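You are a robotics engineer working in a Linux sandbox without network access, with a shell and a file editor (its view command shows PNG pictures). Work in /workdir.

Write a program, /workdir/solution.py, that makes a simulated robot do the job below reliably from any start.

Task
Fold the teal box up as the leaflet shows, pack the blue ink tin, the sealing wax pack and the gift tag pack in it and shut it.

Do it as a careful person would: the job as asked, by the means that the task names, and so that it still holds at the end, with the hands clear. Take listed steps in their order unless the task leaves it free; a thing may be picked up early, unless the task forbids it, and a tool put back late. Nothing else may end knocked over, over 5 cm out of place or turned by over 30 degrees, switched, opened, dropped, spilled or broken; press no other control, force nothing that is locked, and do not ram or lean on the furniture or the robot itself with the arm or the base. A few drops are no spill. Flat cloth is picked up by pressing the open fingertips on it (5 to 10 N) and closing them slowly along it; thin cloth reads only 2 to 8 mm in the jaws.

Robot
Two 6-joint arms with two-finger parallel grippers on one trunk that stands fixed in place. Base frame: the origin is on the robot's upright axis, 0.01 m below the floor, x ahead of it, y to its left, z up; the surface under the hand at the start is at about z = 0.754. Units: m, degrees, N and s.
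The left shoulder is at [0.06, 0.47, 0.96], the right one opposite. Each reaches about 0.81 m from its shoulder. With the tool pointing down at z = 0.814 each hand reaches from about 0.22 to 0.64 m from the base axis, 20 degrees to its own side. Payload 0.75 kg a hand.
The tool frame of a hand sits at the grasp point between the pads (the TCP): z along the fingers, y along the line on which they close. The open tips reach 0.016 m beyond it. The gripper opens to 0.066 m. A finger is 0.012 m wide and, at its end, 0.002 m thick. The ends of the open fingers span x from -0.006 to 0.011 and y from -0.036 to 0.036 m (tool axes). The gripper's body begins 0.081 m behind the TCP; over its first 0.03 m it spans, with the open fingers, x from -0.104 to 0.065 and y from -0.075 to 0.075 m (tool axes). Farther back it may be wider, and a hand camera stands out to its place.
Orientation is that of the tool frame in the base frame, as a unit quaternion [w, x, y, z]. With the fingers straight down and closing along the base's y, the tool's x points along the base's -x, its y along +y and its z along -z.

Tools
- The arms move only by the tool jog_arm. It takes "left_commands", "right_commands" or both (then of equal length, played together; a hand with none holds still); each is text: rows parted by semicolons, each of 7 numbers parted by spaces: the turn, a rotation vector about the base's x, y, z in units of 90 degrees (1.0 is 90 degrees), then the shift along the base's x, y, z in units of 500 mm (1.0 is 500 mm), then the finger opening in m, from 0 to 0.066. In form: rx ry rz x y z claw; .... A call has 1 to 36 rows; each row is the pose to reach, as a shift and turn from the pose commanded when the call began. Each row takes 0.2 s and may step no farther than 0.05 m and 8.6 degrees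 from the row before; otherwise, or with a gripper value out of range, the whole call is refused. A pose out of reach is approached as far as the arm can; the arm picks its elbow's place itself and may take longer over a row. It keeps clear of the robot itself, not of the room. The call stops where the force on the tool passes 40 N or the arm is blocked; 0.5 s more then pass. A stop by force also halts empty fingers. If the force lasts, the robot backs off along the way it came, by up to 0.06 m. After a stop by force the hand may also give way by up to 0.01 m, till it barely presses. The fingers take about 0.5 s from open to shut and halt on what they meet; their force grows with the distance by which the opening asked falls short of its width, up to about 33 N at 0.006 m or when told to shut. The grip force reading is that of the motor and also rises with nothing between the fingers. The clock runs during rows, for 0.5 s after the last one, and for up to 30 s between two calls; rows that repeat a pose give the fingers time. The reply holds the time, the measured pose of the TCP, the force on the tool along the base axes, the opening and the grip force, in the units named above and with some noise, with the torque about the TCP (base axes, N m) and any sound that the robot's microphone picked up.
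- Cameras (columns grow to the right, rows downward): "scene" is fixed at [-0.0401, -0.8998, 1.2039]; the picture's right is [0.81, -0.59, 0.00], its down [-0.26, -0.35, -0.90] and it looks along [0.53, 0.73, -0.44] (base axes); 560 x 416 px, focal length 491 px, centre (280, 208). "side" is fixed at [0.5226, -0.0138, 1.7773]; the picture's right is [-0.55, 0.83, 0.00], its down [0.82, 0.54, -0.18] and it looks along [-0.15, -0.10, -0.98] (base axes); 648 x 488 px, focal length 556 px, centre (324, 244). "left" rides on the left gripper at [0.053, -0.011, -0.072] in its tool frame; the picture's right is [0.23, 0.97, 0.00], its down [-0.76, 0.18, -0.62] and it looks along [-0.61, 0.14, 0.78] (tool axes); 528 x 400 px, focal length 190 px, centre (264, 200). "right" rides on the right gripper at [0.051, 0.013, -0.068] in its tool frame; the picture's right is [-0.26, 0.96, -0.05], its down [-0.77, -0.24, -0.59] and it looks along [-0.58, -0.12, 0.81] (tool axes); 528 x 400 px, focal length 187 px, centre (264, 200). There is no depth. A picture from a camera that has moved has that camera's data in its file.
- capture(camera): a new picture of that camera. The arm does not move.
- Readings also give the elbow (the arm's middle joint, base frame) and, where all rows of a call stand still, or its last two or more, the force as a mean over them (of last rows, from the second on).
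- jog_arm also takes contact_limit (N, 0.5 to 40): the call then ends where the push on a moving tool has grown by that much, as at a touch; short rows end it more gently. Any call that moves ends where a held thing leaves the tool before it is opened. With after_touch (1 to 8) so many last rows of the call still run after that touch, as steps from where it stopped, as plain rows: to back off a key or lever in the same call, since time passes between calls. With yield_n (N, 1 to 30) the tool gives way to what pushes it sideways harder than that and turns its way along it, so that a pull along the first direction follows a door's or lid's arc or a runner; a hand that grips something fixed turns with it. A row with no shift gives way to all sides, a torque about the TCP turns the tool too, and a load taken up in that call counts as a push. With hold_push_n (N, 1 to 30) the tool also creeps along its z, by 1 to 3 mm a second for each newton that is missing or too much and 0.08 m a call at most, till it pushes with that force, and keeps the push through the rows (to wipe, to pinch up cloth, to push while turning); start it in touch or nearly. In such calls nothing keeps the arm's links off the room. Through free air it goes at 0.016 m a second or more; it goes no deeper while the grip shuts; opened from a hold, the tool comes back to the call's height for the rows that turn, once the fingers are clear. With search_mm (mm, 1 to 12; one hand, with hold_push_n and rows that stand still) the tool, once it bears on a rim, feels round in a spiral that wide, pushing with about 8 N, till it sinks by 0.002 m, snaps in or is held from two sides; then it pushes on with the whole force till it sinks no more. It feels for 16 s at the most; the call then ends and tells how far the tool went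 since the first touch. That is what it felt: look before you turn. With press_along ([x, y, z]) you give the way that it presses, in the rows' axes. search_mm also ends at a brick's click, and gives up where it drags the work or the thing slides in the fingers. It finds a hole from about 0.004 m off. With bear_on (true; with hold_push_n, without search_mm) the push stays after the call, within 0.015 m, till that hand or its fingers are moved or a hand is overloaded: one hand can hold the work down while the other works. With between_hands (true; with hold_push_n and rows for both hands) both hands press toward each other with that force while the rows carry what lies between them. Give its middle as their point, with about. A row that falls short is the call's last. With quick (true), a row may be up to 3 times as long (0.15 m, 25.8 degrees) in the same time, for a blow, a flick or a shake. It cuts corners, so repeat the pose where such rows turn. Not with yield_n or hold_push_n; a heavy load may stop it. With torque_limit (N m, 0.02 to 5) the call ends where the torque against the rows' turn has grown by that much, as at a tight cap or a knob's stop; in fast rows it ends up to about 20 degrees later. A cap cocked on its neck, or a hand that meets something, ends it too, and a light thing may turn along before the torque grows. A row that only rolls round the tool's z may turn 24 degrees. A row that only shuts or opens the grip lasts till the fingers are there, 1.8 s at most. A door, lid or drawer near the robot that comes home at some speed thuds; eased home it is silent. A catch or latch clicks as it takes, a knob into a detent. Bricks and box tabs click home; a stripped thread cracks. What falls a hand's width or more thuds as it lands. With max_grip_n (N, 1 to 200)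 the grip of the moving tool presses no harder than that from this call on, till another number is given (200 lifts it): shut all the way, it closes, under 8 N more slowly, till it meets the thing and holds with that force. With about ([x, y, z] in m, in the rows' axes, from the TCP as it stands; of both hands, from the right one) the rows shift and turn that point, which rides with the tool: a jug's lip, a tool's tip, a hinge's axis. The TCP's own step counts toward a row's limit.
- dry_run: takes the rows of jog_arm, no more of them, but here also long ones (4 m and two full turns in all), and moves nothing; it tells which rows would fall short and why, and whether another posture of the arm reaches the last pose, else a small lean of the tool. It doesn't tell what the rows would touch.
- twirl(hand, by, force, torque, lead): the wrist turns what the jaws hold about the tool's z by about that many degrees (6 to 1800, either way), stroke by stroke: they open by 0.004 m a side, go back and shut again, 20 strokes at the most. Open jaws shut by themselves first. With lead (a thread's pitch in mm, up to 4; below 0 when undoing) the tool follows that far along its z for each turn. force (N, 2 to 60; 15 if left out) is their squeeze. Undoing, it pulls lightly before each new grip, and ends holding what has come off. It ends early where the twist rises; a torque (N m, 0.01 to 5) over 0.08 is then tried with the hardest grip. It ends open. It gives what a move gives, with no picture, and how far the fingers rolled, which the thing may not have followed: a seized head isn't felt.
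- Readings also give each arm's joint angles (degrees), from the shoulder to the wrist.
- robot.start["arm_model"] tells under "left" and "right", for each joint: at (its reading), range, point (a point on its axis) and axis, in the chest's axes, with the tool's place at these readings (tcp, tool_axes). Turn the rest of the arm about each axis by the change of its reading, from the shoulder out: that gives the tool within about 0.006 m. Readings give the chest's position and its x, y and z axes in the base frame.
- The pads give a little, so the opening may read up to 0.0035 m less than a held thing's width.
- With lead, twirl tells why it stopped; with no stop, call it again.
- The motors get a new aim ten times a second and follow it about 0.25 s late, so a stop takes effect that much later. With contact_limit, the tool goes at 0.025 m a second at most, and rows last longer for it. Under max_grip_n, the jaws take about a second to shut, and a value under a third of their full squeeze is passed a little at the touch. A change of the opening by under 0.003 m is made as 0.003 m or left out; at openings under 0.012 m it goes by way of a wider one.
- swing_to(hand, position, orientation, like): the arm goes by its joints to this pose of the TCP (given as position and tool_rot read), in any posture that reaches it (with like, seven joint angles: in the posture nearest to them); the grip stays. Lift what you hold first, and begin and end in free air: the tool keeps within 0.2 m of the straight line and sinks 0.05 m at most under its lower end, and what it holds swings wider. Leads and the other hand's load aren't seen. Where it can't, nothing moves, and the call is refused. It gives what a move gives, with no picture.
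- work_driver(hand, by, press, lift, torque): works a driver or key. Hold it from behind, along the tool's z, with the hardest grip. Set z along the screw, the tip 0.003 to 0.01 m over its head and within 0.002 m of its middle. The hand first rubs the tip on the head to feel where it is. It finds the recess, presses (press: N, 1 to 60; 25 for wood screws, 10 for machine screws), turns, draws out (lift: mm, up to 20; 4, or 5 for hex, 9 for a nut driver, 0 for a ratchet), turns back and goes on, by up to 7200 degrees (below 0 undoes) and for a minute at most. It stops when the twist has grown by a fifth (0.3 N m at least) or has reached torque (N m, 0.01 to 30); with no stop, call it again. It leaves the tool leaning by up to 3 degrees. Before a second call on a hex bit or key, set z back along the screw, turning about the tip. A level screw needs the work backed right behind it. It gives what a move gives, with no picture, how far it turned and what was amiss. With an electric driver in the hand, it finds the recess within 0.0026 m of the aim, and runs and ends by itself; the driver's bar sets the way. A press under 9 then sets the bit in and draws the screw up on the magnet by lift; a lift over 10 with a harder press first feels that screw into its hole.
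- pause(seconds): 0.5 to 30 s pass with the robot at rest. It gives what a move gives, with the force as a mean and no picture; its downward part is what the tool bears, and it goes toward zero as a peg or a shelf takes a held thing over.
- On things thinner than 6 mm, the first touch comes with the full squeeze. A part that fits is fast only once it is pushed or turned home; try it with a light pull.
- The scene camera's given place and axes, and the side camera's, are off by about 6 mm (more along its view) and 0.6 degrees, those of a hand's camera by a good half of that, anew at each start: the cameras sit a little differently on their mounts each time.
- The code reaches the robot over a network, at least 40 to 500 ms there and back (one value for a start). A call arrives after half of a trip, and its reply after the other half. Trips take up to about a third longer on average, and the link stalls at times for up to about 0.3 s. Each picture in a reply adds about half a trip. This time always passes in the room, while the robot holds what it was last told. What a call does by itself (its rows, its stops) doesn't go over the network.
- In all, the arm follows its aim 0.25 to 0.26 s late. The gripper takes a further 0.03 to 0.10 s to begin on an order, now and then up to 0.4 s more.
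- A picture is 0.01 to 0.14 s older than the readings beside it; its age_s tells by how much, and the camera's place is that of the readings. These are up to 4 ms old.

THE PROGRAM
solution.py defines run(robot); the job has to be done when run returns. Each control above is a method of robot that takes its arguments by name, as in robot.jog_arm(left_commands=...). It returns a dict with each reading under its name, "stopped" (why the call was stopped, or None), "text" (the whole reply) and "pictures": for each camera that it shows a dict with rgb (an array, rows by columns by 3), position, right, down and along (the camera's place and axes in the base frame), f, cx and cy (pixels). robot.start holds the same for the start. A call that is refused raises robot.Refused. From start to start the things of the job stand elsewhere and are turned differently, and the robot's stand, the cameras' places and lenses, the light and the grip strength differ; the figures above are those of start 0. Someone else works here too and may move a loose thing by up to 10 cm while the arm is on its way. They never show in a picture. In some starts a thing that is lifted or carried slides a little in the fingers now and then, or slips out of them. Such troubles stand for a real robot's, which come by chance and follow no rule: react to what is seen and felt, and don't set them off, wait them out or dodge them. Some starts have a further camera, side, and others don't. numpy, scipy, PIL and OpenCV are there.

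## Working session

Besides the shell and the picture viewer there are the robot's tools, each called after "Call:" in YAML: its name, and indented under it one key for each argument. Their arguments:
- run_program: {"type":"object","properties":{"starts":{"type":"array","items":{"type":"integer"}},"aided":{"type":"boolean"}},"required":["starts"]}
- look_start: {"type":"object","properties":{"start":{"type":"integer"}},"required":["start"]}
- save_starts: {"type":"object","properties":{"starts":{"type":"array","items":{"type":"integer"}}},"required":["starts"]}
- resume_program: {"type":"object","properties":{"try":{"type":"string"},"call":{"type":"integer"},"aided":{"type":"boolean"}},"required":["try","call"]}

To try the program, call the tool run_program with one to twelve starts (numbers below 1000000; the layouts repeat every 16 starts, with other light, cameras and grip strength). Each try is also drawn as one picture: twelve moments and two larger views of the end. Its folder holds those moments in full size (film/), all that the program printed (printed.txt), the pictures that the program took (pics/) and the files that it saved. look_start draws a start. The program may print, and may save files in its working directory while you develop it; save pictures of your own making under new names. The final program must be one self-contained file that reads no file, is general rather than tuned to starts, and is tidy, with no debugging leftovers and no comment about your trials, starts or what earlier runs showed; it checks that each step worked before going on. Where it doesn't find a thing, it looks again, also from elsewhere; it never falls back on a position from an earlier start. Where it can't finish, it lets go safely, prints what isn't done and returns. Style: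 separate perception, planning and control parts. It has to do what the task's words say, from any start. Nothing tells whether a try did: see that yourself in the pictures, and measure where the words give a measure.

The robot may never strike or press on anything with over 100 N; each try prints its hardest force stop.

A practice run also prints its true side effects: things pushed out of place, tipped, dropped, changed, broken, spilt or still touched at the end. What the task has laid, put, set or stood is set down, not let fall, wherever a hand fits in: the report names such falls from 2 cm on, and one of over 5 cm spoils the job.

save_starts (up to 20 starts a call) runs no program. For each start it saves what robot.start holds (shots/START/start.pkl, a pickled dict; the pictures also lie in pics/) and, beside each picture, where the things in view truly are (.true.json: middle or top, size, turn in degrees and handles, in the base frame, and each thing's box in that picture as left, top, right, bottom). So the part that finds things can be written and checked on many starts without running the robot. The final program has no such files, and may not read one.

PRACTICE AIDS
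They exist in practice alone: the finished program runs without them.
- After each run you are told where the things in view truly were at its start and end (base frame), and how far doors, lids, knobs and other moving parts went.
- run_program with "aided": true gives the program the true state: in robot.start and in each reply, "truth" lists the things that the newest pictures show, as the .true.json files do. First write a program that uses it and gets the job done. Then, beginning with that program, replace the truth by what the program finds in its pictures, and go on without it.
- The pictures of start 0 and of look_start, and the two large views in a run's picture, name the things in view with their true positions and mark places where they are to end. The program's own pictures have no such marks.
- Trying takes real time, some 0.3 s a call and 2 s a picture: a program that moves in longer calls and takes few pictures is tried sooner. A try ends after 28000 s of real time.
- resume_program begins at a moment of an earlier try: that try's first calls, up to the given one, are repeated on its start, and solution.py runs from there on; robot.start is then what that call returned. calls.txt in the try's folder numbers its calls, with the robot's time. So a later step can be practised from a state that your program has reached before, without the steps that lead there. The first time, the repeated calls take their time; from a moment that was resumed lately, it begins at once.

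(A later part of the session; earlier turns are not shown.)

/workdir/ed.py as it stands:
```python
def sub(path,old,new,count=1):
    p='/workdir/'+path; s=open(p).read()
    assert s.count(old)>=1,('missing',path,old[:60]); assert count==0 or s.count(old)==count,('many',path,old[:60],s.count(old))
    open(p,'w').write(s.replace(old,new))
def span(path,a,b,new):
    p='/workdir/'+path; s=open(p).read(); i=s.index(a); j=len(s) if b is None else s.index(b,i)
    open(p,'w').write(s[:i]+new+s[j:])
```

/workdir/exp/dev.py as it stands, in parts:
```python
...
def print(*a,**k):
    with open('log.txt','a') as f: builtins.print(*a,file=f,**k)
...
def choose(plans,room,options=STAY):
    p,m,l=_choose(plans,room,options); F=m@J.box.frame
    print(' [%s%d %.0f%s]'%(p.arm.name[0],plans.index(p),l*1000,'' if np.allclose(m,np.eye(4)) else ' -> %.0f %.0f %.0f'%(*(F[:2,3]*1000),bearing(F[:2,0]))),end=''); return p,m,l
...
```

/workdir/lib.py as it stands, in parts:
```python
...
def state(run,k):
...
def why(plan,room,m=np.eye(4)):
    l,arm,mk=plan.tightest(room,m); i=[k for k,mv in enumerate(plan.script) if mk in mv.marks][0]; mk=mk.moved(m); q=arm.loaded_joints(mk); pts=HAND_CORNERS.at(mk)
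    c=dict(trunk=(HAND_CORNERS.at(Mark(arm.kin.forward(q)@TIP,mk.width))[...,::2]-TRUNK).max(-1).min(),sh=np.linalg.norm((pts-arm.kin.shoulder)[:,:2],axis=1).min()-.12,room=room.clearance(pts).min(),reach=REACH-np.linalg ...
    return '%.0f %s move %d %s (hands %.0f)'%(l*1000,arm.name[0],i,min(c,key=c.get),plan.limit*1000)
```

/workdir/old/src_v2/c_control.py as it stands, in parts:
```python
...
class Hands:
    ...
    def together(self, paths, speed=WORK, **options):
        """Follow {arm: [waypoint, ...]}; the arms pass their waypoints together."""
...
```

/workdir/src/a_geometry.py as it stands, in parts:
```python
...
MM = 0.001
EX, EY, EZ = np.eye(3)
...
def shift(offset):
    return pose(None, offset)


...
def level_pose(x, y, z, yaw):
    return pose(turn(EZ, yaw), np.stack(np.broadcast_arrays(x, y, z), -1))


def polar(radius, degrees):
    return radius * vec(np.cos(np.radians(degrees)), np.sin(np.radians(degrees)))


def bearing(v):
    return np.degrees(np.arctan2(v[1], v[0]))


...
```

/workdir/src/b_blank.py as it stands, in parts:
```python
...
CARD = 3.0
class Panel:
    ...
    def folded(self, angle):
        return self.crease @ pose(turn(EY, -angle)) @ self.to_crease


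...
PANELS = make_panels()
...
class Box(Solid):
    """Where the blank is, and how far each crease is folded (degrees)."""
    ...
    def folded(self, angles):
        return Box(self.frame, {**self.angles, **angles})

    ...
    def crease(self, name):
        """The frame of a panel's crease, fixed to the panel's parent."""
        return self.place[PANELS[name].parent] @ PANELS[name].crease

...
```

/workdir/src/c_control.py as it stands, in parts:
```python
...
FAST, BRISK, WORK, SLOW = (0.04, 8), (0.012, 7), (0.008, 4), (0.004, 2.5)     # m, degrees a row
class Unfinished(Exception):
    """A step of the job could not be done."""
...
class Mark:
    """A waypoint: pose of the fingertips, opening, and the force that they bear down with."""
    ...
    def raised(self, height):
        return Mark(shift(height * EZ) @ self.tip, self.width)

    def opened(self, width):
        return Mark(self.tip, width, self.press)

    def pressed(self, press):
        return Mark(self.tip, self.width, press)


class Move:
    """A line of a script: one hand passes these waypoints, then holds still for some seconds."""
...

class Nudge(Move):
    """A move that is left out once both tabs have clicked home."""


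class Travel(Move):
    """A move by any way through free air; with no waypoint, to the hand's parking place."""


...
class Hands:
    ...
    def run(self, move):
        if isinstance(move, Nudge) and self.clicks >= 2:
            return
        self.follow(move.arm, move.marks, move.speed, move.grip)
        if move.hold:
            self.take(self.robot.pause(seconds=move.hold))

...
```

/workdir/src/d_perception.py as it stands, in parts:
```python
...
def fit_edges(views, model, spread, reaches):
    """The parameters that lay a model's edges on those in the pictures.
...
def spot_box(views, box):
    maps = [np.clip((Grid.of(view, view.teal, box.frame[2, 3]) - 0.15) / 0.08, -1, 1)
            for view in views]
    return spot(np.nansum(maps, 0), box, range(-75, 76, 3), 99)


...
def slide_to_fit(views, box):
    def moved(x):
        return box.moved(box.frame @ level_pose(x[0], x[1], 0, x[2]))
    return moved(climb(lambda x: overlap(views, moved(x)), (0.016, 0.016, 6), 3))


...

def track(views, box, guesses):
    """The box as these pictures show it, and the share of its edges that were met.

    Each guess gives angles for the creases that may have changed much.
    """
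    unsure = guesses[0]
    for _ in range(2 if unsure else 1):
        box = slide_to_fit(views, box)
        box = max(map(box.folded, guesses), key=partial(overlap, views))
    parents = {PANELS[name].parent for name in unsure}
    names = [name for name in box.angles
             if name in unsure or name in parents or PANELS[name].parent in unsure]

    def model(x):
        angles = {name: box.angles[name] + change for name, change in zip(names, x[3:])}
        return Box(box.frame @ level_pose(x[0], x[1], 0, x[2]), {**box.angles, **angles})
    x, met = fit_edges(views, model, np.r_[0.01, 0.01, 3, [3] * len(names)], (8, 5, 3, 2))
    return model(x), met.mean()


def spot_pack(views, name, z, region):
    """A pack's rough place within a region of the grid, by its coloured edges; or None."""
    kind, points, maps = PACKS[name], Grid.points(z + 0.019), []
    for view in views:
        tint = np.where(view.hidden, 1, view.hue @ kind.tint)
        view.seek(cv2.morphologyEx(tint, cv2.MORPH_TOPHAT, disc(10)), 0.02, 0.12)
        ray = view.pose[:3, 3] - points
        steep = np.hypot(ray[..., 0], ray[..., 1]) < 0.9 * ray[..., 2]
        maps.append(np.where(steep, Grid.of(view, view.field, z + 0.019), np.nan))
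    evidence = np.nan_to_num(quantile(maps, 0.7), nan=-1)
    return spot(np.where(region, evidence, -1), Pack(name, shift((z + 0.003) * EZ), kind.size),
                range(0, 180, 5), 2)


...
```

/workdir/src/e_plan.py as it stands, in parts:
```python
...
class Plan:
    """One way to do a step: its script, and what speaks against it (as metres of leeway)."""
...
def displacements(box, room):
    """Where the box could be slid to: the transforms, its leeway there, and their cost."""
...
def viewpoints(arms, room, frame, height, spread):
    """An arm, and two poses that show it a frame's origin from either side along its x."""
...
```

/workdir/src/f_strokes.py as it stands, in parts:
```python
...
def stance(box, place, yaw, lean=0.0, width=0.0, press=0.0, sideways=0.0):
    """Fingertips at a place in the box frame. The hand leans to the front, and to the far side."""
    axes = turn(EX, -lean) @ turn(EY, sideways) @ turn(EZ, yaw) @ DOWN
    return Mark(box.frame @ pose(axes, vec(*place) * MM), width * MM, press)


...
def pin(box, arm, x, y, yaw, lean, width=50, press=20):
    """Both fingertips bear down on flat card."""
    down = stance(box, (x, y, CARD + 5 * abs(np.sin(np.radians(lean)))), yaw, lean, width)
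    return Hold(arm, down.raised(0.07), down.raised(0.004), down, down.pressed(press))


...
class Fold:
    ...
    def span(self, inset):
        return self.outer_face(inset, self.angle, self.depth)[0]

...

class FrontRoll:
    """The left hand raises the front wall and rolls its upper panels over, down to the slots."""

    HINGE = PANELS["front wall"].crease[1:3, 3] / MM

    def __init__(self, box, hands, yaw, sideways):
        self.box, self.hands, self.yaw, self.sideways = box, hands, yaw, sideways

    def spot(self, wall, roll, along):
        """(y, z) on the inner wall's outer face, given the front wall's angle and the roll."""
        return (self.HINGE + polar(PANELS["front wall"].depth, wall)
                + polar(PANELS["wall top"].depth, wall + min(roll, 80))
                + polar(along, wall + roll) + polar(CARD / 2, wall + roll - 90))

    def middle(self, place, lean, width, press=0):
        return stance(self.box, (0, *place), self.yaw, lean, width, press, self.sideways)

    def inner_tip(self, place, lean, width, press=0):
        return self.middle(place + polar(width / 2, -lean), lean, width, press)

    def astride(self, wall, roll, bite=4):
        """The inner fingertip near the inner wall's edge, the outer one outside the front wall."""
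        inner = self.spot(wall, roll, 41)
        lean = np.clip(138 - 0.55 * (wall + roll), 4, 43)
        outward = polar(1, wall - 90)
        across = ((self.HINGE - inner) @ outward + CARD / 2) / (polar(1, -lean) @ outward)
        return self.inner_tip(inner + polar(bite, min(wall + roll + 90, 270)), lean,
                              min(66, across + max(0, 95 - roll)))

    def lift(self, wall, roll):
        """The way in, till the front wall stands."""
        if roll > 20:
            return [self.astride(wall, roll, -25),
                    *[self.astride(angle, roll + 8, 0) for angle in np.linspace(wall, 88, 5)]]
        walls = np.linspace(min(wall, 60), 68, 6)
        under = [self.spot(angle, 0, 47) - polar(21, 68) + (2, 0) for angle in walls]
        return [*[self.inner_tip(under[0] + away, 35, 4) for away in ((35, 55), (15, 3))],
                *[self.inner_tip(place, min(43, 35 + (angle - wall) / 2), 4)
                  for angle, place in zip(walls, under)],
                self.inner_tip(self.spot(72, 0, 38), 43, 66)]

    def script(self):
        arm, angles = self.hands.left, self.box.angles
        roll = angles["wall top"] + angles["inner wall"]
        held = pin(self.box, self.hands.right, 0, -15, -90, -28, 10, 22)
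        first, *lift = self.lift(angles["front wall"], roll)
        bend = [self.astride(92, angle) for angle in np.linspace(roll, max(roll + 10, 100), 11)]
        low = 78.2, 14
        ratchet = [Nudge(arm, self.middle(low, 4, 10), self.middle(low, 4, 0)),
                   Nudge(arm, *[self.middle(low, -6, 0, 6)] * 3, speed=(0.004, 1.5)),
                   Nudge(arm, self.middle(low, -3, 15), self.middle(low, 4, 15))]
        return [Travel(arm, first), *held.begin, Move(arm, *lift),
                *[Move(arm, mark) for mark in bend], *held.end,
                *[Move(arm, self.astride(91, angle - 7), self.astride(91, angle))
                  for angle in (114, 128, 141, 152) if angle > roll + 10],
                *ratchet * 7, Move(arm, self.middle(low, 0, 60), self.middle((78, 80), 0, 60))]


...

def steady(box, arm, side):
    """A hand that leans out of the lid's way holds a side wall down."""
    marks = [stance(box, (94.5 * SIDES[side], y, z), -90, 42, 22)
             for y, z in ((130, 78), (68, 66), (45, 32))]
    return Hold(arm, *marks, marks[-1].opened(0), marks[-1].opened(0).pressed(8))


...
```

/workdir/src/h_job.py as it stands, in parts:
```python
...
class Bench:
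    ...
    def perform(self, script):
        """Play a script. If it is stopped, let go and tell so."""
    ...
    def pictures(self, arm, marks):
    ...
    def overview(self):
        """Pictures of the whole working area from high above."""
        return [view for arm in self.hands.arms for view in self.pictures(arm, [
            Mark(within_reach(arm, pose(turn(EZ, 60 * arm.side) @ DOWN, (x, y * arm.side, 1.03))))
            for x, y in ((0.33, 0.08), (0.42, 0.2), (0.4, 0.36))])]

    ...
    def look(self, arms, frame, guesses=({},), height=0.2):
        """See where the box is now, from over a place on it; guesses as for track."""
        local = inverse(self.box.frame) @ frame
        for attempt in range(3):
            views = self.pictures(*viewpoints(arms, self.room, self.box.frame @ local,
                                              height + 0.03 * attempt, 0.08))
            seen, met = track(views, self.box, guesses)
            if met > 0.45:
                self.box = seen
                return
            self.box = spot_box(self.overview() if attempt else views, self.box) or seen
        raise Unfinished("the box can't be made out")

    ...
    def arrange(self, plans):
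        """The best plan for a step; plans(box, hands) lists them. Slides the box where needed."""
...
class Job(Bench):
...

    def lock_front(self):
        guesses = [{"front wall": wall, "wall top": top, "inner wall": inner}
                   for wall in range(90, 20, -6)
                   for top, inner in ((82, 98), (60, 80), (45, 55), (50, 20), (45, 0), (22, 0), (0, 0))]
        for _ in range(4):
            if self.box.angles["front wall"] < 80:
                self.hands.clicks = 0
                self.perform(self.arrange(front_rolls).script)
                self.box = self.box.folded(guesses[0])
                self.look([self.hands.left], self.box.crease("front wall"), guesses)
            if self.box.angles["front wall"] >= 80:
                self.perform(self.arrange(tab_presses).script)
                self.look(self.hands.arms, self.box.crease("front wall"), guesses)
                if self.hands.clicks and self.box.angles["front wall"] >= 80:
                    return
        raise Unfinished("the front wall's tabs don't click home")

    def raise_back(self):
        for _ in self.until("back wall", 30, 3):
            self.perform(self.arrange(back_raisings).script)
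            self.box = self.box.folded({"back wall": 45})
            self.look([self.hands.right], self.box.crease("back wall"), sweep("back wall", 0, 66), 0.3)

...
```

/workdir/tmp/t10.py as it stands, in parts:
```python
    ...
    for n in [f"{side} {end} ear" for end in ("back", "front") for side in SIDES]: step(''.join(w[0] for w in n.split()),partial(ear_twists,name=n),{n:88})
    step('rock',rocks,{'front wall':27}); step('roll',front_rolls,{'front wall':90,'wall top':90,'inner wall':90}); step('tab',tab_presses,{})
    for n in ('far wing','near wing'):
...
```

```bash
cd /workdir; ./last 7 | cut -c1-140; tail -5 runs/052_start7/calls.txt; sed -n 232,238p runs/052_start7/calls.txt
```

```text
#### runs/052_start7
== lock the front wall:  [l1 16 -> 405 -80 -15] [r13 25]     236   NS=89 NFE=84 NBE=91 FW=24 WT=1 FBE=91 FFE=84 FS=82 | box -5 -3 -1 | r e -
     237   | box 36 155 -21 tilt 1 | r e 1 -2 1 w2 F -4 -6 1
     238   NS=82 | box 36 155 -21 tilt 1 | r e -0 0 0 w30 F 0 1 -5
  243 met 0.68 moved 1 -4 -2 err 1 0 -0.2
 [l1 14]     246   FW=38 | box -1 0 0 | r e -1 -2 -1 w10 F 1 1 22
     247   IW=5 WT=6 FW=68 | box -1 0 0 | l e 1 2 -0 w66 F 7 -2 -4
     248   FW=87 FFE=89 NFE=89 FS=80 NS=81 | box -1 0 0 | l e 3 6 -2 w66 F -7 4 2
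     249   WT=7 FW=91 FFE=91 NFE=91 | box -1 0 0 | l e 5 6 -0 w66 F -7 5 2
     250   IW=9 WT=11 FFE=97 NFE=97 | box -1 0 0 | l e 6 8 0 w66 F -8 7 3
     251   IW=12 WT=14 FW=93 FFE=105 NFE=106 | box -1 0 0 | l e 7 9 2 w66 F -7 7 4
     252   WT=23 FFE=107 NFE=108 | box -1 0 0 | l e 7 8 3 w66 F -8 8 4
     253   WT=34 | box -1 0 0 | l e 7 7 4 w66 F -7 7 6
     254   WT=44 | box -1 0 0 | l e 7 6 4 w66 F -6 6 4
     255   WT=53 IW=13 | box -1 0 0 | l e 7 5 6 w66 F -9 7 7
     256   WT=50 IW=26 NFE=109 | box -1 0 0 | l e 7 5 9 w66 F -11 9 12
     257   WT=42 IW=44 NFE=108 | box -1 0 0 | l e 8 4 9 w66 F -8 9 10
     258   IW=48 | box -1 0 0 | l e 9 3 15 w60 F -10 9 12
     259   FS=82 | box -0 -1 -0 | r e -0 1 1 w10 F 1 1 -3
   ! 261 stopped in row 2 (left hand): the held thing left the tool
     263   WT=37 IW=64 FFE=104 NFE=105 FS=84 NS=84 | box 1 -4 -0 | l e 11 -2 16 w52 F -5 5 10
   ! 264 stopped in row 2 (left hand): the held thing left the tool
     266   IW=80 WT=47 FW=91 FFE=94 NFE=94 | box -2 -3 1 | l e 6 -1 8 w44 F -7 6 6
     267   IW=94 FW=88 FFE=89 NFE=89 FS=85 | box -2 -5 1 | l e 5 -2 9 w35 F -6 6 7
     268   IW=102 NS=86 | box -2 -5 0 | l e 5 -3 9 w29 F -8 6 6
     269   IW=114 FW=90 WT=51 FS=87 BW=-2 | box -7 -2 -1 tilt 2 | l e 2 -4 9 w17 F 8 -6 2
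     270   IW=120 WT=60 NS=88 BW=0 | box -6 -3 -1 | l e 3 -1 7 w9 F -9 7 12
     271   WT=52 | box -7 2 -1 | l e 0 0 -0 w16 F 11 -9 0
     272   IW=121 WT=58 BW=-2 | box -8 -1 -1 tilt 3 | l e -0 1 -1 w8 F 11 -8 1
     273   IW=119 WT=60 BW=0 | box -6 1 -1 | l e 1 3 -2 w9 F -9 9 8
     274   WT=53 | box -6 3 -1 tilt 1 | l e 1 1 -1 w15 F 11 -9 -3
     275   IW=120 WT=59 BW=-2 | box -7 -1 -1 tilt 2 | l e -1 -0 -3 w8 F 9 -7 -4
     276   IW=119 WT=61 FS=88 BW=0 | box -6 1 -0 | l e -1 3 -5 w9 F -9 9 6
     277   WT=53 | box -6 3 -1 tilt 1 | l e -0 1 -2 w16 F 11 -9 0
     278   IW=120 WT=59 BW=-2 | box -6 0 -1 tilt 1 | l e -1 2 -3 w9 F 5 -4 -1
     279   IW=119 WT=61 BW=0 | box -6 0 -0 | l e -2 2 -9 w9 F -1 2 3
     280   IW=120 WT=53 | box -5 3 -1 tilt 2 | l e -0 1 -1 w15 F 11 -9 -4
     281   WT=59 BW=-2 | box -6 -0 -1 tilt 2 | l e -1 1 -2 w9 F 5 -5 -0
     282   WT=61 BW=0 | box -6 1 -0 | l e -3 3 -9 w9 F -9 9 3
     283   WT=54 | box -6 1 -1 tilt 2 | l e -1 -0 -2 w14 F 10 -9 -4
     284   WT=60 BW=-2 | box -6 0 -1 tilt 2 | l e -1 1 -3 w8 F 9 -7 -0
     285   IW=118 WT=61 BW=0 | box -5 1 -0 | l e -2 3 -8 w9 F -10 9 3
     286   WT=53 | box -6 2 -1 tilt 2 | l e -1 -0 -2 w16 F 11 -9 -0
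     287   IW=120 WT=60 BW=-2 | box -6 -0 -1 tilt 1 | l e -1 1 -3 w9 F 10 -9 0
     288   IW=119 WT=61 BW=0 | box -6 1 -0 | l e -3 3 -9 w9 F -9 8 4
     289   WT=53 | box -4 3 -1 tilt 2 | l e -0 1 -2 w15 F 11 -9 -4
     290   IW=71 WT=34 FW=53 FFE=84 NFE=85 FS=82 NS=82 | box -4 -5 -1 | l e 0 0 0 w60 F -0 1 -4
  294 met 0.20 moved -5 19 -0 err -1 24 0.6 FW 82/53 WT 45/34 IW 55/71
  298 met 0.35 moved -71 -35 3 err -1 26 0.4 FW 83/53 WT 45/34 IW 55/71
  316 met 0.62 moved -4 3 0 err -2 3 0.4 FW 56/53 WT 44/34 IW 57/71
 [l1 16]     319   | box 2 -2 -0 | r e -0 -1 -1 w10 F 1 -2 27
     320   IW=76 WT=36 FW=77 NFE=127 FFE=129 NS=92 FS=92 | box 6 -6 -2 | l e 7 2 8 w53 F -6 5 6
     321   IW=72 FW=58 WT=34 NFE=85 FFE=84 NS=82 FS=82 | box 6 -6 -2 | l e 2 3 -1 w59 F 2 -0 2
     322   FW=54 | box 6 -5 -2 | l e 1 3 -2 w59 F -8 7 2
     323   | box 6 -5 -2 | l e -0 3 -3 w59 F -7 5 2
     324   FW=57 | box 6 -5 -2 | l e 0 3 -3 w56 F -5 5 2
     325   | box 6 -5 -2 | l e 1 3 -3 w56 F -8 5 2
     326   | box 6 -5 -2 | l e 0 3 -3 w56 F -7 6 2
     327   | box 6 -5 -2 | l e 1 3 -3 w56 F -8 6 1
     328   | box 6 -5 -2 | l e -0 3 -3 w56 F -8 6 2
     329   | box 6 -5 -2 | l e 0 3 -2 w56 F -9 6 1
     330   FW=59 | box 6 -5 -2 | l e 0 3 -2 w53 F -7 7 1
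     331   | box 6 -5 -2 | l e -0 3 -2 w54 F -10 5 1
     332   FW=56 | box 6 -8 -2 | r e 1 -0 0 w10 F 0 -0 -6
     334   FW=52 | box 6 -15 -2 | l e -0 1 -2 w51 F -8 6 2
     335   IW=88 WT=27 NFE=90 FFE=91 | box 7 -18 -2 tilt 1 | l e 0 0 -0 w46 F -6 5 3
     336   FW=60 IW=95 WT=18 NFE=101 FFE=102 | box 6 -14 -2 | l e 0 -1 1 w45 F -8 7 2
     337   FW=66 NFE=109 FFE=110 NS=85 FS=85 | box 6 -12 -2 | l e 0 -3 2 w45 F -8 7 3
     338   | box 6 -0 -2 | l e -0 -1 2 w44 F 10 -8 -3
     339   FW=74 IW=97 NFE=121 FFE=123 NS=92 FS=92 | box 8 2 -2 | l e 0 0 -0 w44 F -9 9 8
     340   FW=61 WT=20 NFE=98 FFE=101 NS=89 FS=89 | box 8 -4 -2 | l e -0 -0 0 w44 F 11 -8 -4
     341   | box 7 -4 -2 | l e -1 -0 -0 w44 F 11 -9 -2
     342   FW=68 NFE=106 FFE=111 NS=92 FS=92 | box 9 -3 -1 | l e 0 1 -1 w44 F -9 9 8
     343   FW=58 WT=23 NFE=91 FFE=95 NS=90 FS=90 | box 7 -7 -2 | l e -1 -0 -1 w44 F 10 -8 -3
     344   | box 7 -7 -2 | l e -1 -0 -1 w44 F 11 -8 -4
     345   FW=61 IW=95 WT=26 NFE=99 FFE=102 | box 10 -8 -1 | l e 0 3 -5 w43 F -7 8 6
     346   FW=52 IW=91 WT=27 NFE=86 FFE=86 NS=88 FS=88 | box 9 -11 -1 tilt 1 | l e -1 0 -1 w43 F 10 -8 -4
     347   | box 8 -11 -1 tilt 1 | l e -1 0 -1 w43 F 10 -8 -4
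     348   FW=61 NFE=98 FFE=98 NS=90 FS=90 | box 8 -8 -1 | l e -1 2 -4 w43 F -10 9 6
     349   FW=51 NFE=86 FFE=86 NS=88 FS=88 | box 8 -11 -1 tilt 1 | l e -1 1 -1 w43 F 10 -8 -4
     350   | box 8 -11 -1 tilt 1 | l e -1 0 -1 w43 F 10 -9 -3
     351   FW=61 NFE=98 FFE=98 NS=90 FS=90 | box 8 -9 -0 | l e -1 2 -5 w43 F -9 8 6
     352   FW=51 NFE=86 FFE=86 NS=88 FS=88 | box 7 -11 -1 tilt 1 | l e -1 0 -1 w43 F 10 -9 -5
     353   | box 7 -11 -1 tilt 1 | l e -2 0 -1 w43 F 11 -8 -3
     354   FW=61 NFE=98 FFE=98 NS=90 FS=90 | box 9 -9 -0 | l e -1 2 -5 w43 F -10 8 7
     355   FW=51 NFE=86 FFE=86 NS=88 FS=88 | box 9 -11 -1 tilt 1 | l e -0 1 -2 w43 F 11 -8 -3
     356   | box 8 -11 -1 tilt 1 | l e -1 -0 -1 w43 F 11 -9 -4
     357   FW=61 NFE=98 FFE=98 NS=90 FS=90 | box 9 -9 -1 | l e -1 2 -4 w43 F -10 10 7
     358   FW=51 NFE=86 FFE=86 NS=88 FS=88 | box 9 -11 -1 tilt 1 | l e -1 -0 -2 w43 F 11 -9 -4
     359   IW=71 FFE=84 NS=82 FS=82 | box 10 -11 -0 | l e -0 -0 -0 w60 F -0 -0 -4
  363 met 0.34 moved 9 10 -0 err -2 21 0.1 FW 77/52 WT 50/28 IW 20/71
  367 met 0.23 moved -72 -19 3 err -1 35 0.2 FW 91/52 WT 60/28 IW 80/71
  385 met 0.46 moved -1 18 -0 err -1 19 0.1 FW 74/52 WT 51/28 IW 21/71
 [l1 9]     388   | box 1 -19 -0 | r e -1 -3 -1 w10 F -1 -3 26
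     389   IW=74 WT=35 FW=60 FFE=86 | box 1 -19 -0 | l e 1 2 0 w64 F -8 5 4
     390   IW=72 FW=53 | box 1 -19 -0 | l e -0 1 -1 w64 F -7 6 2
     391   FFE=84 | box 1 -19 -0 | l e 0 1 0 w64 F -7 3 4
     392   | box 1 -19 -0 | l e 0 1 -0 w64 F -7 4 3
     393   | box 1 -19 -0 | l e 0 1 -1 w64 F -8 4 3
     394   | box 1 -19 -0 | l e 1 1 -0 w64 F -8 4 3
     395   | box 1 -19 -0 | l e -0 -0 -1 w64 F -7 4 1
     396   | box 1 -19 -0 | l e -1 0 -3 w64 F -8 4 1
     397   | box 1 -19 -0 | l e 0 1 -1 w64 F -8 5 3
     398   | box 1 -19 -0 | l e 0 1 -1 w64 F -8 5 2
     399   | box 1 -19 -0 | l e -1 0 -2 w60 F -8 6 2
     400   | box 1 -19 -0 | l e 0 0 -0 w60 F -9 4 2
     401   | box 2 -19 -0 | r e 1 -0 0 w10 F 1 -1 -4
     403   FW=50 | box 2 -19 -0 | l e -1 -1 -0 w52 F -9 5 1
     404   IW=87 WT=27 NFE=88 FFE=90 | box 2 -20 -1 | l e 0 0 -1 w46 F -6 3 1
     405   FW=57 IW=94 WT=20 NFE=97 FFE=98 | box 2 -18 -0 | l e -0 -2 1 w45 F -9 7 4
     406   FW=64 NFE=106 FFE=107 NS=84 FS=84 | box 2 -14 -1 | l e -0 -3 3 w45 F -10 6 3
     407   | box 1 -5 -1 | l e 0 -4 4 w45 F 12 -8 -1
     408   FW=72 IW=96 NFE=118 FFE=120 NS=92 FS=92 | box 3 -1 -1 | l e 1 -1 2 w45 F -10 7 10
     409   FW=59 WT=22 NFE=98 FFE=100 NS=89 FS=89 | box 3 -5 -1 | l e 1 0 1 w44 F 11 -8 -3
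     410   | box 2 -5 -1 | l e 1 0 1 w44 F 11 -9 -2
     411   FW=66 NFE=108 FFE=110 NS=92 FS=92 | box 3 -4 -1 | l e 1 1 0 w44 F -10 8 7
     412   FW=58 IW=95 WT=23 NFE=87 FFE=87 NS=88 FS=88 | box 2 -6 -1 | l e 0 -0 1 w44 F 10 -7 -2
     413   | box 2 -6 -1 | l e 0 -0 1 w44 F 12 -8 -2
     414   FW=62 WT=26 NFE=91 FFE=91 NS=90 FS=90 | box 4 -6 -1 | l e 1 4 -2 w44 F -10 9 7
     415   FW=54 IW=91 NFE=86 FFE=86 NS=88 FS=88 | box 0 -9 -1 | l e -1 0 -1 w44 F 11 -8 -4
     416   | box 0 -9 -1 | l e -1 0 -1 w44 F 11 -9 -3
     417   FW=61 WT=28 NFE=94 FFE=94 NS=90 FS=90 | box 3 -8 -1 | l e 0 3 -2 w44 F -10 9 6
     418   FW=53 NFE=86 FFE=86 NS=88 FS=88 | box 1 -9 -1 | l e -0 1 -1 w44 F 11 -9 -4
     419   | box 1 -10 -1 | l e -0 0 -1 w44 F 12 -8 -4
     420   FW=60 NFE=95 FFE=95 NS=90 FS=90 | box 3 -8 -1 | l e 0 2 -2 w44 F -3 3 6
     421   FW=53 NFE=86 FFE=86 NS=88 FS=88 | box 0 -10 -1 | l e -1 1 -1 w44 F 12 -8 -5
     422   | box 0 -10 -1 | l e -1 1 -1 w44 F 11 -8 -4
     423   FW=60 NFE=96 FFE=96 NS=90 FS=90 | box 2 -9 -1 | l e -0 2 -2 w44 F -11 9 8
     424   FW=52 NFE=86 FFE=86 NS=88 FS=88 | box 1 -10 -1 | l e -1 1 -1 w44 F 11 -8 -3
     425   | box 1 -10 -1 | l e -1 1 -1 w44 F 12 -8 -4
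     426   FW=60 NFE=96 FFE=96 NS=90 FS=90 | box 3 -9 -1 | l e 0 2 -2 w44 F -10 9 7
     427   FW=52 NFE=86 FFE=86 NS=88 FS=88 | box 0 -11 -1 | l e -1 0 -1 w44 F 11 -8 -4
     428   IW=71 FFE=84 NS=82 FS=82 | box 2 -10 -1 | l e -0 0 -0 w60 F 0 0 -4
  432 met 0.32 moved -0 11 -0 err -2 21 0.3 FW 78/52 WT 50/27 IW 20/71
  436 met 0.28 moved -71 -30 2 err -1 28 0.2 FW 83/52 WT 45/27 IW 55/71
  454 met 0.49 moved 0 16 -1 err -1 13 0.2 FW 65/52 WT 45/27 IW 54/71
 [l1 7]     457   | box 1 -13 -0 | r e -1 0 -1 w9 F -0 0 21
     458   IW=75 WT=36 FW=78 NFE=119 FFE=121 NS=89 FS=89 | box 1 -13 -0 | l e 0 -5 7 w56 F -8 4 6
     459   FW=81 NFE=122 FFE=124 NS=91 FS=92 | box 1 -13 -0 | l e 0 -5 7 w60 F 1 -2 7
     460   | box 1 -13 -0 | l e 0 -5 7 w60 F -8 5 6
     461   | box 1 -13 -0 | l e 0 -6 8 w58 F -8 3 6
     462   | box 1 -13 -0 | l e 0 -7 8 w58 F -10 6 9
     463   NFE=89 NS=84 | box 1 -13 -0 | l e 0 -6 9 w58 F -9 4 7
     464   | box 1 -13 -0 | l e 0 -6 9 w58 F -9 6 9
     465   | box 1 -13 -0 | l e 0 -7 10 w56 F -9 4 7
     466   | box 1 -13 -0 | l e 0 -7 11 w56 F -10 6 9
     467   | box 1 -13 -0 | l e 1 -7 11 w56 F -9 5 8
     468   | box 1 -13 -0 | l e 1 -8 11 w56 F -9 5 9
     469   FW=82 | box 1 -13 -0 | l e 1 -8 11 w56 F -6 4 11
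     470   | box 1 -13 -0 | r e -2 1 1 w9 F -0 -1 -4
     472   IW=78 WT=34 FFE=122 | box 2 -13 -0 | l e 1 -9 14 w54 F -3 1 8
     473   IW=90 WT=22 FW=84 | box 4 -13 -0 | l e 3 -12 20 w50 F -9 5 12
     474   IW=96 WT=16 FFE=120 | box 5 -14 -1 | l e 4 -15 26 w48 F -10 6 16
     475   IW=101 WT=11 FW=85 | box 5 -13 -1 | l e 5 -18 31 w48 F -10 6 19
     476   IW=103 FFE=115 | box 4 -8 -1 | l e 4 -20 32 w45 F 5 -7 10
     477   IW=105 WT=8 | box 4 -8 -1 | l e 3 -21 34 w45 F -13 7 26
     478   WT=10 FFE=113 | box 5 -8 -2 | l e 6 -14 36 w31 F 2 -4 16
     479   IW=108 FFE=106 | box 6 -8 -2 | l e 7 -12 36 w26 F 1 -2 15
     480   WT=7 IW=112 FW=89 | box 7 -9 -2 | l e 8 -14 37 w26 F -14 9 27
     481   WT=11 IW=109 FFE=104 | box 7 -9 -2 | l e 9 -12 38 w21 F 2 -3 17
     482   IW=112 FFE=103 | box 7 -9 -2 | l e 9 -12 37 w19 F 3 -3 16
     483   WT=15 IW=116 FW=90 NFE=91 FFE=99 | box 7 -9 -2 | l e 8 -12 36 w18 F -11 9 26
     484   WT=33 IW=113 FW=89 NFE=90 FFE=90 NS=85 FS=86 | box 7 -9 -2 | l e 8 -11 30 w16 F 8 -7 11
     485   WT=38 IW=117 BW=-1 | box 7 -9 -2 tilt 1 | l e 9 -9 30 w13 F -1 1 10
     486   WT=55 IW=122 FW=90 NS=88 FS=88 BW=-0 | box 7 -9 -2 | l e 8 -7 27 w9 F -11 8 21
     487   WT=49 | box 4 -2 -2 | l e 0 -3 5 w15 F 11 -9 -1
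     488   WT=57 BW=-3 | box 4 -3 -1 tilt 4 | l e -0 -1 4 w8 F 9 -6 -0
     489   IW=119 WT=60 BW=0 | box 7 -1 -1 | l e 1 1 3 w9 F -8 7 11
     490   WT=51 | box 5 1 -1 | l e -0 -1 2 w16 F 10 -8 0
     491   WT=59 BW=-2 | box 5 -1 -1 tilt 4 | l e -1 1 1 w8 F 4 -3 -0
     492   WT=60 BW=0 | box 7 0 -0 | l e 1 2 0 w9 F -11 8 10
     493   WT=52 | box 5 3 -1 tilt 1 | l e -1 1 -1 w16 F 10 -8 1
     494   WT=59 BW=-2 | box 4 -2 -1 tilt 2 | l e -2 -0 -2 w8 F 10 -8 0
     495   WT=61 BW=0 | box 6 1 -0 | l e -2 3 -5 w9 F -7 7 6
     496   WT=53 | box 7 3 -1 tilt 2 | l e -1 0 -1 w15 F 11 -9 1
     497   IW=72 WT=33 FW=53 NFE=85 FFE=84 NS=82 FS=82 | box 6 -5 -1 | l e -1 1 -0 w60 F -1 0 -3
  501 met 0.41 moved 4 10 -1 err -2 15 0.4 FW 71/53 WT 45/33 IW 54/72
  505 met 0.34 moved -75 -10 7 err -1 25 0.2 FW 83/53 WT 45/33 IW 55/72
  523 met 0.39 moved -9 17 2 err -2 18 0.4 FW 74/53 WT 54/33 IW 23/72

FAILED the box can't be made out
533 1031.0 s jog_arm
534 1031.1 s capture
535 1033.0 s jog_arm
536 1033.1 s capture
537 1036.1 s jog_arm
232 539.5 s capture
233 540.9 s pause
234 546.2 s jog_arm
235 549.6 s jog_arm
236 552.1 s jog_arm
237 557.9 s jog_arm
238 560.1 s jog_arm
```

```bash
cd /workdir && ./py - <<'E'
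from ed import *
c='src/c_control.py'
span(c,'class Nudge','class Travel','')
sub(c,"        if isinstance(move, Nudge) and self.clicks >= 2:\n            return\n","")
f='src/f_strokes.py'
span(f,"class FrontRoll:","def steady(",'''class FrontRoll:
    """The left hand raises the front wall, rolls its upper panels over and holds them together.

    The right hand pins the floor at first; then it bears on the wall's top to drive the tabs home.
    """

    HINGE = PANELS["front wall"].crease[1:3, 3] / MM
    LEAN = 43

    def __init__(self, box, hands, yaw, sideways):
        self.box, self.hands, self.yaw, self.sideways = box, hands, yaw, sideways

    def spot(self, wall, roll, along):
        """(y, z) on the inner wall's outer face, given the front wall's angle and the roll."""
        return (self.HINGE + polar(PANELS["front wall"].depth, wall)
                + polar(PANELS["wall top"].depth, wall + min(roll, 80))
                + polar(along, wall + roll) + polar(CARD / 2, wall + roll - 90))

    def middle(self, place, lean, width):
        return stance(self.box, (-50, *place), self.yaw, lean, width,
                      sideways=self.sideways * (1 - lean / self.LEAN))

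    def inner_tip(self, place, lean, width):
        return self.middle(place + polar(width / 2, -lean), lean, width)

    def astride(self, wall, roll, bite=4, slack=0):
        """The inner fingertip near the inner wall's edge, the outer one outside the front wall."""
        inner, outward = self.spot(wall, roll, 42), polar(1, wall - 90)
        lean = np.clip(138 - 0.55 * (wall + roll), 4, self.LEAN)
        across = ((self.HINGE - inner) @ outward + CARD / 2) / (polar(1, -lean) @ outward)
        return self.inner_tip(inner + polar(bite, min(wall + roll + 90, 270)), lean,
                              min(66, across + slack + max(0, 95 - roll)))

    def lift(self, wall, roll):
        """The way in, till the front wall nearly stands."""
        if roll > 20:
            around = self.astride(wall, roll, -7, 66)
            return [Mark(around.tip @ shift(-0.04 * EZ)), around,
                    *[self.astride(angle, roll, 0) for angle in np.linspace(wall, 88, 5)]]
        walls = np.linspace(min(wall, 60), 68, 6)
        under = [self.spot(angle, 0, 47) - polar(21, 68) + (2, 0) for angle in walls]
        return [*[self.inner_tip(under[0] + away, 35, 4) for away in ((35, 55), (15, 3))],
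                *[self.inner_tip(place, min(self.LEAN, 35 + (angle - wall) / 2), 4)
                  for angle, place in zip(walls, under)],
                self.inner_tip(self.spot(72, 0, 39), self.LEAN, 66)]

    def script(self, top):
        (left, right), angles = self.hands.arms, self.box.angles
        roll = angles["wall top"] + angles["inner wall"]
        held = pin(self.box, right, 0, -15, -90, -28, 10, 22)
        first, *lift = self.lift(angles["front wall"], roll)
        bend = [self.astride(92 - angle / 40, angle)
                for angle in np.linspace(roll, max(roll + 10, 100), 11)]
        low = self.middle((78.2, 14), 2, 0)
        return [Travel(left, first), *held.begin, Move(left, *lift), Move(left, *bend), *held.end,
                *[Move(left, self.astride(90, angle - 7), self.astride(90, angle))
                  for angle in (114, 128, 141, 152) if angle > roll + 10],
                Move(left, low.opened(0.01), low), Move(left, low.opened(0.015)),
                Move(left, low.pressed(3), grip=14),
                Travel(right, top.raised(0.03)), Move(right, top, top.pressed(26), hold=4),
                Move(left, low.opened(0.025), hold=3), Move(right, top, top.raised(0.03)),
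                Travel(right), Move(left, low.opened(0.06), low.opened(0.06).raised(0.07))]


def front_rolls(box, hands):
    for yaw, sideways, top_yaw, top_sideways in product((0, 180), (0, -12, -24), (90, -90), (8, 22)):
        top = stance(box, (66, 76, 58), top_yaw, sideways=top_sideways)
        yield Plan(FrontRoll(box, hands, yaw, sideways).script(top), 4e-4 * abs(sideways))


''')
d='src/d_perception.py'
span(d,"def track(","def spot_pack",'''def track(views, box, guesses):
    """The box as these pictures show it, and the share of its edges that were met.

    Each guess gives angles for the creases that may have changed much.
    """
    def refold(box):
        return max(map(box.folded, guesses), key=partial(overlap, views))

    def refine(box):
        def model(x):
            angles = {name: box.angles[name] + change for name, change in zip(names, x[3:])}
            return Box(box.frame @ level_pose(x[0], x[1], 0, x[2]), {**box.angles, **angles})
        x, met = fit_edges(views, model, np.r_[0.01, 0.01, 3, [3] * len(names)], (8, 5, 3, 2))
        return model(x), met.mean()

    parents = {PANELS[name].parent for name in guesses[0]}
    names = [name for name in box.angles
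             if name in guesses[0] or name in parents or PANELS[name].parent in guesses[0]]
    return max((refine(refold(slide_to_fit(views, refold(first))))
                for first in (box, slide_to_fit(views, box))), key=lambda fit: fit[1])


''')
h='src/h_job.py'
span(h,"        for attempt in range(3):\n            views = self.pictures(*viewpoints","        raise Unfinished(\"the box can't",'''        for attempt, needed in enumerate((0.56, 0.5, 0.42)):
            if attempt == 2:
                self.box = spot_box(self.overview(), self.box) or self.box
            views = self.pictures(*viewpoints(arms, self.room, self.box.frame @ local,
                                              height + 0.04 * attempt, 0.08))
            seen, met = track(views, self.box, guesses)
            if met > needed:
                self.box = seen
                return
''')
span(h,"    def lock_front(self):","    def raise_back",'''    def lock_front(self):
        rolls = (88, 92), (50, 60), (33, 70), (45, 30), (40, 0), (20, 0), (0, 0)
        guesses = [{"front wall": wall, "wall top": top, "inner wall": inner}
                   for wall in range(90, 20, -6) for top, inner in rolls]
        for _ in range(4):
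            clicks = self.hands.clicks
            self.perform(self.arrange(front_rolls).script)
            if self.hands.clicks > clicks:
                self.box = self.box.folded({name: 90 for name in self.box.angles
                                            if name.endswith(("side", "ear"))})
            self.box = self.box.folded(guesses[0])
            self.look(self.hands.arms, self.box.crease("front wall"), guesses)
            if self.box.angles["front wall"] >= 80:
                return
        raise Unfinished("the front wall's tabs don't click home")

''')
E
sed -i "s/; step('tab',tab_presses,{})//" tmp/t10.py; ./mk a; ./py - <<'E' 2>&1 | grep -v Warn
from lib import *
import time
for s in (10,7,2,13):
    J=state('051_start%d'%s,7); t=time.time(); P=list(front_rolls(J.box,J.hands)); p,m,l=choose(P,J.room,displacements(J.box,J.room)); F=m@J.box.frame
    print(s,P.index(p),l,F[:2,3],bearing(F[:2,0]),why(p,J.room,m),time.time()-t,[round(p.limit*1000) for p in P])
E
```

```text
10 11 0.008931846516346667 [ 0.35 -0.18] -9.033925465146362e-16 9 l move 19 reach (hands 9) 2.980534553527832 [-10, -11, -10, -11, -9, -7, -7, -6, -7, 9, -7, 9, 12, 25, 11, 25, 15, 25, 15, 25, 25, 25, 25, 25]
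7 11 0.008931846516346709 [ 0.38 -0.18] -10.000000000000002 10 r move 14 reach (hands 9) 2.846558094024658 [-10, -11, -10, -11, -9, -7, -7, -6, -7, 9, -7, 9, 12, 25, 11, 25, 15, 25, 15, 25, 25, 25, 25, 25]
2 11 0.008931846516346646 [ 0.35 -0.16] -5.632559455423717 18 r move 14 reach (hands 9) 2.3871779441833496 [-10, -11, -10, -11, -9, -7, -7, -6, -7, 9, -7, 9, 12, 25, 11, 25, 15, 25, 15, 25, 25, 25, 25, 25]
13 12 0.0114999999999999 [ 0.29 -0.08] -2.2600478457172115e-15 14 l move 4 joint (hands 12) 2.423147439956665 [-10, -11, -10, -11, -9, -7, -7, -6, -7, 9, -7, 9, 12, 25, 11, 25, 15, 25, 15, 25, 25, 25, 25, 25]
```

```bash
cd /workdir && ./py - <<'E'
from ed import *
f='src/f_strokes.py'
span(f,"        low = self.middle((78.2, 14), 2, 0)","def steady(",'''        low = self.middle((78.2, 14), 2, 0)
        ready, over, top = (stance(self.box, (66, y, z), -90, sideways=sideways)
                            for y, z in ((0, 90), (76, 80), (76, 58)))
        return [Travel(left, first), *held.begin, Move(left, *lift), Move(left, *bend),
                held.release, Move(right, ready, speed=FAST),
                *[Move(left, self.astride(90, angle - 7), self.astride(90, angle))
                  for angle in (114, 128, 141, 152) if angle > roll + 10],
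                Move(left, low.opened(0.01), low), Move(left, low.opened(0.015)),
                Move(left, low.pressed(3), grip=14),
                Move(right, over, speed=BRISK), Move(right, top, top.pressed(26), hold=3),
                Move(left, low.opened(0.025), hold=3), Move(right, top, over, ready, speed=BRISK),
                Move(left, low.opened(0.06), low.opened(0.06).raised(0.07), speed=BRISK)]


def front_rolls(box, hands):
    for yaw, left, right in product((0, 180), (0, -12, -24), (8, 22, 30)):
        yield Plan(FrontRoll(box, hands, yaw, left).script(right), 2e-4 * (right - left))


''')
sub(f,"def script(self, top):","def script(self, sideways):")
E
./mk a; ./py - <<'E' 2>&1 | grep -v Warn
from lib import *
import time
for s in (10,7,2,13):
    J=state('051_start%d'%s,7); t=time.time(); P=list(front_rolls(J.box,J.hands)); p,m,l=choose(P,J.room,displacements(J.box,J.room)); F=m@J.box.frame
    print(s,P.index(p),l,F[:2,3],bearing(F[:2,0]),why(p,J.room,m),time.time()-t,[round(p.limit*1000) for p in P])
E
cat retrack.py
```

```text
10 8 0.01958728292415199 [ 0.34 -0.18] -9.999999999999998 23 r move 14 reach (hands 25) 2.2884087562561035 [-8, -10, -6, -6, -9, 1, -7, 9, 25, 12, 25, 25, 15, 25, 25, 25, 25, 25]
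7 7 0.008931846516346709 [ 0.38 -0.18] -10.000000000000002 11 r move 14 reach (hands 9) 2.526486873626709 [-8, -10, -6, -6, -9, 1, -7, 9, 25, 12, 25, 25, 15, 25, 25, 25, 25, 25]
2 7 0.008931846516346646 [ 0.35 -0.16] -5.632559455423717 19 r move 14 reach (hands 9) 1.5568265914916992 [-8, -10, -6, -6, -9, 1, -7, 9, 25, 12, 25, 25, 15, 25, 25, 25, 25, 25]
13 9 0.0114999999999999 [ 0.29 -0.08] -2.2600478457172115e-15 14 l move 4 joint (hands 12) 2.0646984577178955 [-8, -10, -6, -6, -9, 1, -7, 9, 25, 12, 25, 25, 15, 25, 25, 25, 25, 25]
"""retrack.py RUN...: redo every look with the present code; print those that are off"""
from lib import *
E=[]
for run in sys.argv[1:]:
  for n,views,old,unsure,new,true in looks(run):
    old=old.folded({k:a for k,a in true.angles.items() if k not in unsure and abs(old.angles[k]-a)>12})
    b,met=track(views,old,unsure); e=inverse(true.frame)@b.frame
    E.append((run,n,met,*(e[:2,3]*1000),bearing(e[:2,0]),max([b.angles[k]-true.angles[k] for k in unsure] or [0],key=abs),list(unsure)))
  m=np.median([e[3:5] for e in E if e[0]==run],0); R=[e for e in E if e[0]==run]
  print(run,'n',len(R),'bias',m,'met',np.percentile([e[2] for e in R],[0,25,50]))
  for e in R:
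    if np.hypot(*(e[3:5]-m))>2.5 or abs(e[6])>4 or e[2]<.45: print('   %d met %.2f err %.0f %.0f %.1f ang %.0f'%e[1:7],e[7])
```

Call:
resume_program:
  try: "051_start7"
  call: 233
  aided: true

```text
start 7: the program ran to its end; ended at 642 s after 39 calls; force stops 0; side effects: none; picture: runs/053_start7/film.png
truly, at the start (base frame, m): teal box middle [0.454, -0.204, 0.75], turned 173.0 degrees; blue ink tin middle [0.536, 0.052, 0.762], turned -168.0 degrees; teal box inside top [0.453, -0.205, 0.752], turned 173.0 degrees; sealing wax pack middle [0.526, 0.165, 0.763], turned 176.0 degrees; gift tag pack middle [0.509, 0.238, 0.762], turned -3.0 degrees; teal box right side middle [0.334, -0.189, 0.75], turned to 0.0 degrees (shut 90.0, open 0.0); teal box right front ear middle [0.347, -0.082, 0.75], turned to -0.0 degrees (shut 90.0, open 0.0); picking tray middle [0.518, 0.139, 0.755], turned 6.0 degrees; teal box right back ear middle [0.321, -0.295, 0.75], turned to 0.0 degrees (shut 90.0, open 0.0); teal box inner wall middle [0.474, -0.037, 0.75], turned to -0.0 degrees (shut 90.0, open 0.0); teal box front wall middle [0.467, -0.096, 0.75], turned to -0.0 degrees (shut 90.0, open 0.0); teal box wall top middle [0.471, -0.066, 0.75], turned to -0.0 degrees (shut 90.0, open 0.0); teal box back wall middle [0.44, -0.311, 0.75], turned to -0.0 degrees (shut 90.0, open 0.0); teal box right lid wing middle [0.318, -0.403, 0.75], turned to 0.0 degrees (shut 90.0, open 0.0); teal box left side middle [0.573, -0.219, 0.75], turned to 0.0 degrees (shut 90.0, open 0.0); teal box left front ear middle [0.587, -0.112, 0.75], turned to -0.0 degrees (shut 90.0, open 0.0)
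truly, at the end (base frame, m): teal box middle [0.373, -0.184, 0.751], turned 168.0 degrees; blue ink tin middle [0.536, 0.052, 0.762], turned -168.0 degrees; teal box inside top [0.372, -0.186, 0.752], turned 168.0 degrees; sealing wax pack middle [0.526, 0.165, 0.763], turned 176.0 degrees; gift tag pack middle [0.509, 0.238, 0.762], turned -3.0 degrees; teal box lid middle [0.33, -0.391, 0.75], turned to 0.1 degrees (shut 90.0, open 0.0); teal box right lid wing middle [0.221, -0.372, 0.751], turned to 0.2 degrees (shut 90.0, open 0.0); teal box lid flap middle [0.31, -0.488, 0.751], turned to 0.0 degrees (shut 90.0, open 0.0); teal box right back ear middle [0.293, -0.247, 0.778], turned to 91.2 degrees (shut 90.0, open 0.0); teal box back wall middle [0.351, -0.29, 0.751], turned to -0.2 degrees (shut 90.0, open 0.0); teal box left back ear middle [0.42, -0.274, 0.778], turned to 90.6 degrees (shut 90.0, open 0.0); teal box left lid wing middle [0.437, -0.417, 0.751], turned to 0.1 degrees (shut 90.0, open 0.0); teal box right side middle [0.28, -0.165, 0.777], turned to 89.1 degrees (shut 90.0, open 0.0); teal box left side middle [0.465, -0.204, 0.777], turned to 89.1 degrees (shut 90.0, open 0.0); teal box wall top middle [0.389, -0.108, 0.804], turned to 87.9 degrees (shut 90.0, open 0.0); teal box inner wall middle [0.388, -0.111, 0.778], turned to 91.3 degrees (shut 90.0, open 0.0)
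truly, parts that move: teal box right side turns from 90 (shut) to 0 (open) degrees: 0 at the start, 0 to 89.5 on the way, 89.1 at the end; teal box right front ear turns from 90 (shut) to 0 (open) degrees: -0 at the start, -0 to 107 on the way, 89.6 at the end; teal box right back ear turns from 90 (shut) to 0 (open) degrees: 0 at the start, 0 to 91.3 on the way, 91.2 at the end; teal box inner wall turns from 90 (shut) to 0 (open) degrees: -0 at the start, -0 to 121.6 on the way, 91.3 at the end; teal box front wall turns from 90 (shut) to 0 (open) degrees: -0 at the start, -0 to 92.5 on the way, 89.5 at the end; teal box wall top turns from 90 (shut) to 0 (open) degrees: -0 at the start, -0 to 88.6 on the way, 87.9 at the end; teal box back wall turns from 90 (shut) to 0 (open) degrees: -0 at the start, -0.3 to -0 on the way, -0.2 at the end; teal box right lid wing turns from 90 (shut) to 0 (open) degrees: 0 at the start, 0 to 0.2 on the way, 0.2 at the end
lock the front wall | | l e -0 -0 -0 w60 F 0 1 -4
  269 met 0.75 moved -4 -3 -1 err -1 2 0.4 FW 89/90 WT 50/88 IW 60/91
MARK call 270 t 635.3
```

```bash
cd /workdir && ./last 7 | cut -c1-140 | head -34
```

```text
#### runs/053_start7
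== lock the front wall:  [l7 9 -> 380 -180 -10] [r13 25]     236   NS=89 NFE=84 NBE=91 FW=24 WT=1 FFE=84 FBE=91 FS=82 | box -4 -3 -1 | r e 0
     237   | box 2 59 -15 | r e -1 -1 1 w2 F -2 -4 2
     238   NS=82 | box 2 59 -15 | r e -1 0 -0 w30 F 0 -0 -4
  243 met 0.77 moved -4 -1 -0 err -0 2 0.6
 [l7 9]     246   | box 0 -2 -1 | r e -0 -1 -0 w10 F 1 1 22
     247   IW=5 WT=6 FW=65 | box 1 -2 -1 | l e 3 3 -2 w66 F 8 -6 -4
     248   NFE=107 WT=48 IW=35 FW=92 NS=81 FFE=105 | box 1 -2 -1 | l e 7 -1 16 w60 F -5 10 7
     249   NFE=106 | box 1 -3 -1 | r e 0 -0 0 w10 F 1 -0 -4
     250   | box 1 -3 -1 | r e -1 0 0 w0 F -7 -5 -0
     251   NFE=104 WT=39 IW=54 FFE=104 | box 2 -6 -1 | l e 9 -6 20 w53 F -6 10 12
     252   NFE=101 WT=28 IW=72 FFE=101 | box 3 -7 -1 | l e 9 -8 25 w48 F -6 12 15
     253   NFE=92 WT=36 IW=92 FW=90 FS=84 NS=84 FFE=92 | box 3 -9 -0 | l e 8 -7 17 w37 F 3 -4 9
     254   NFE=89 IW=101 WT=38 FW=89 FFE=89 | box 3 -9 -0 | l e 8 -7 18 w31 F -4 8 9
     255   WT=40 IW=108 FS=85 NS=85 | box -3 -1 -1 | l e 3 -7 17 w24 F 4 -6 0
     256   WT=46 IW=114 | box -3 -4 -1 | l e 4 -7 17 w18 F 6 -10 2
     257   WT=54 IW=122 FW=90 FS=87 NS=87 | box -3 -5 -1 | l e 4 -3 14 w10 F 1 -3 14
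     258   WT=58 | box -3 -5 -1 | r e -1 0 -0 w0 F -7 -7 0
   ! 259 heard: click, click
     260   IW=96 WT=85 FS=89 NS=89 | box -3 -5 -1 | r e -1 -1 -2 w0 F 5 4 28
     262   IW=91 WT=89 | box -3 -4 -1 | l e 2 -2 9 w25 F -3 6 -1
     263   | box -3 -4 -1 | r e -0 -1 1 w0 F 8 7 -1
     264   | box -3 -4 -1 | l e -0 -0 -0 w60 F 0 1 -4
  269 met 0.75 moved -4 -3 -1 err -1 2 0.4 FW 89/90 WT 50/88 IW 60/91
MARK call 270 t 635.3
```

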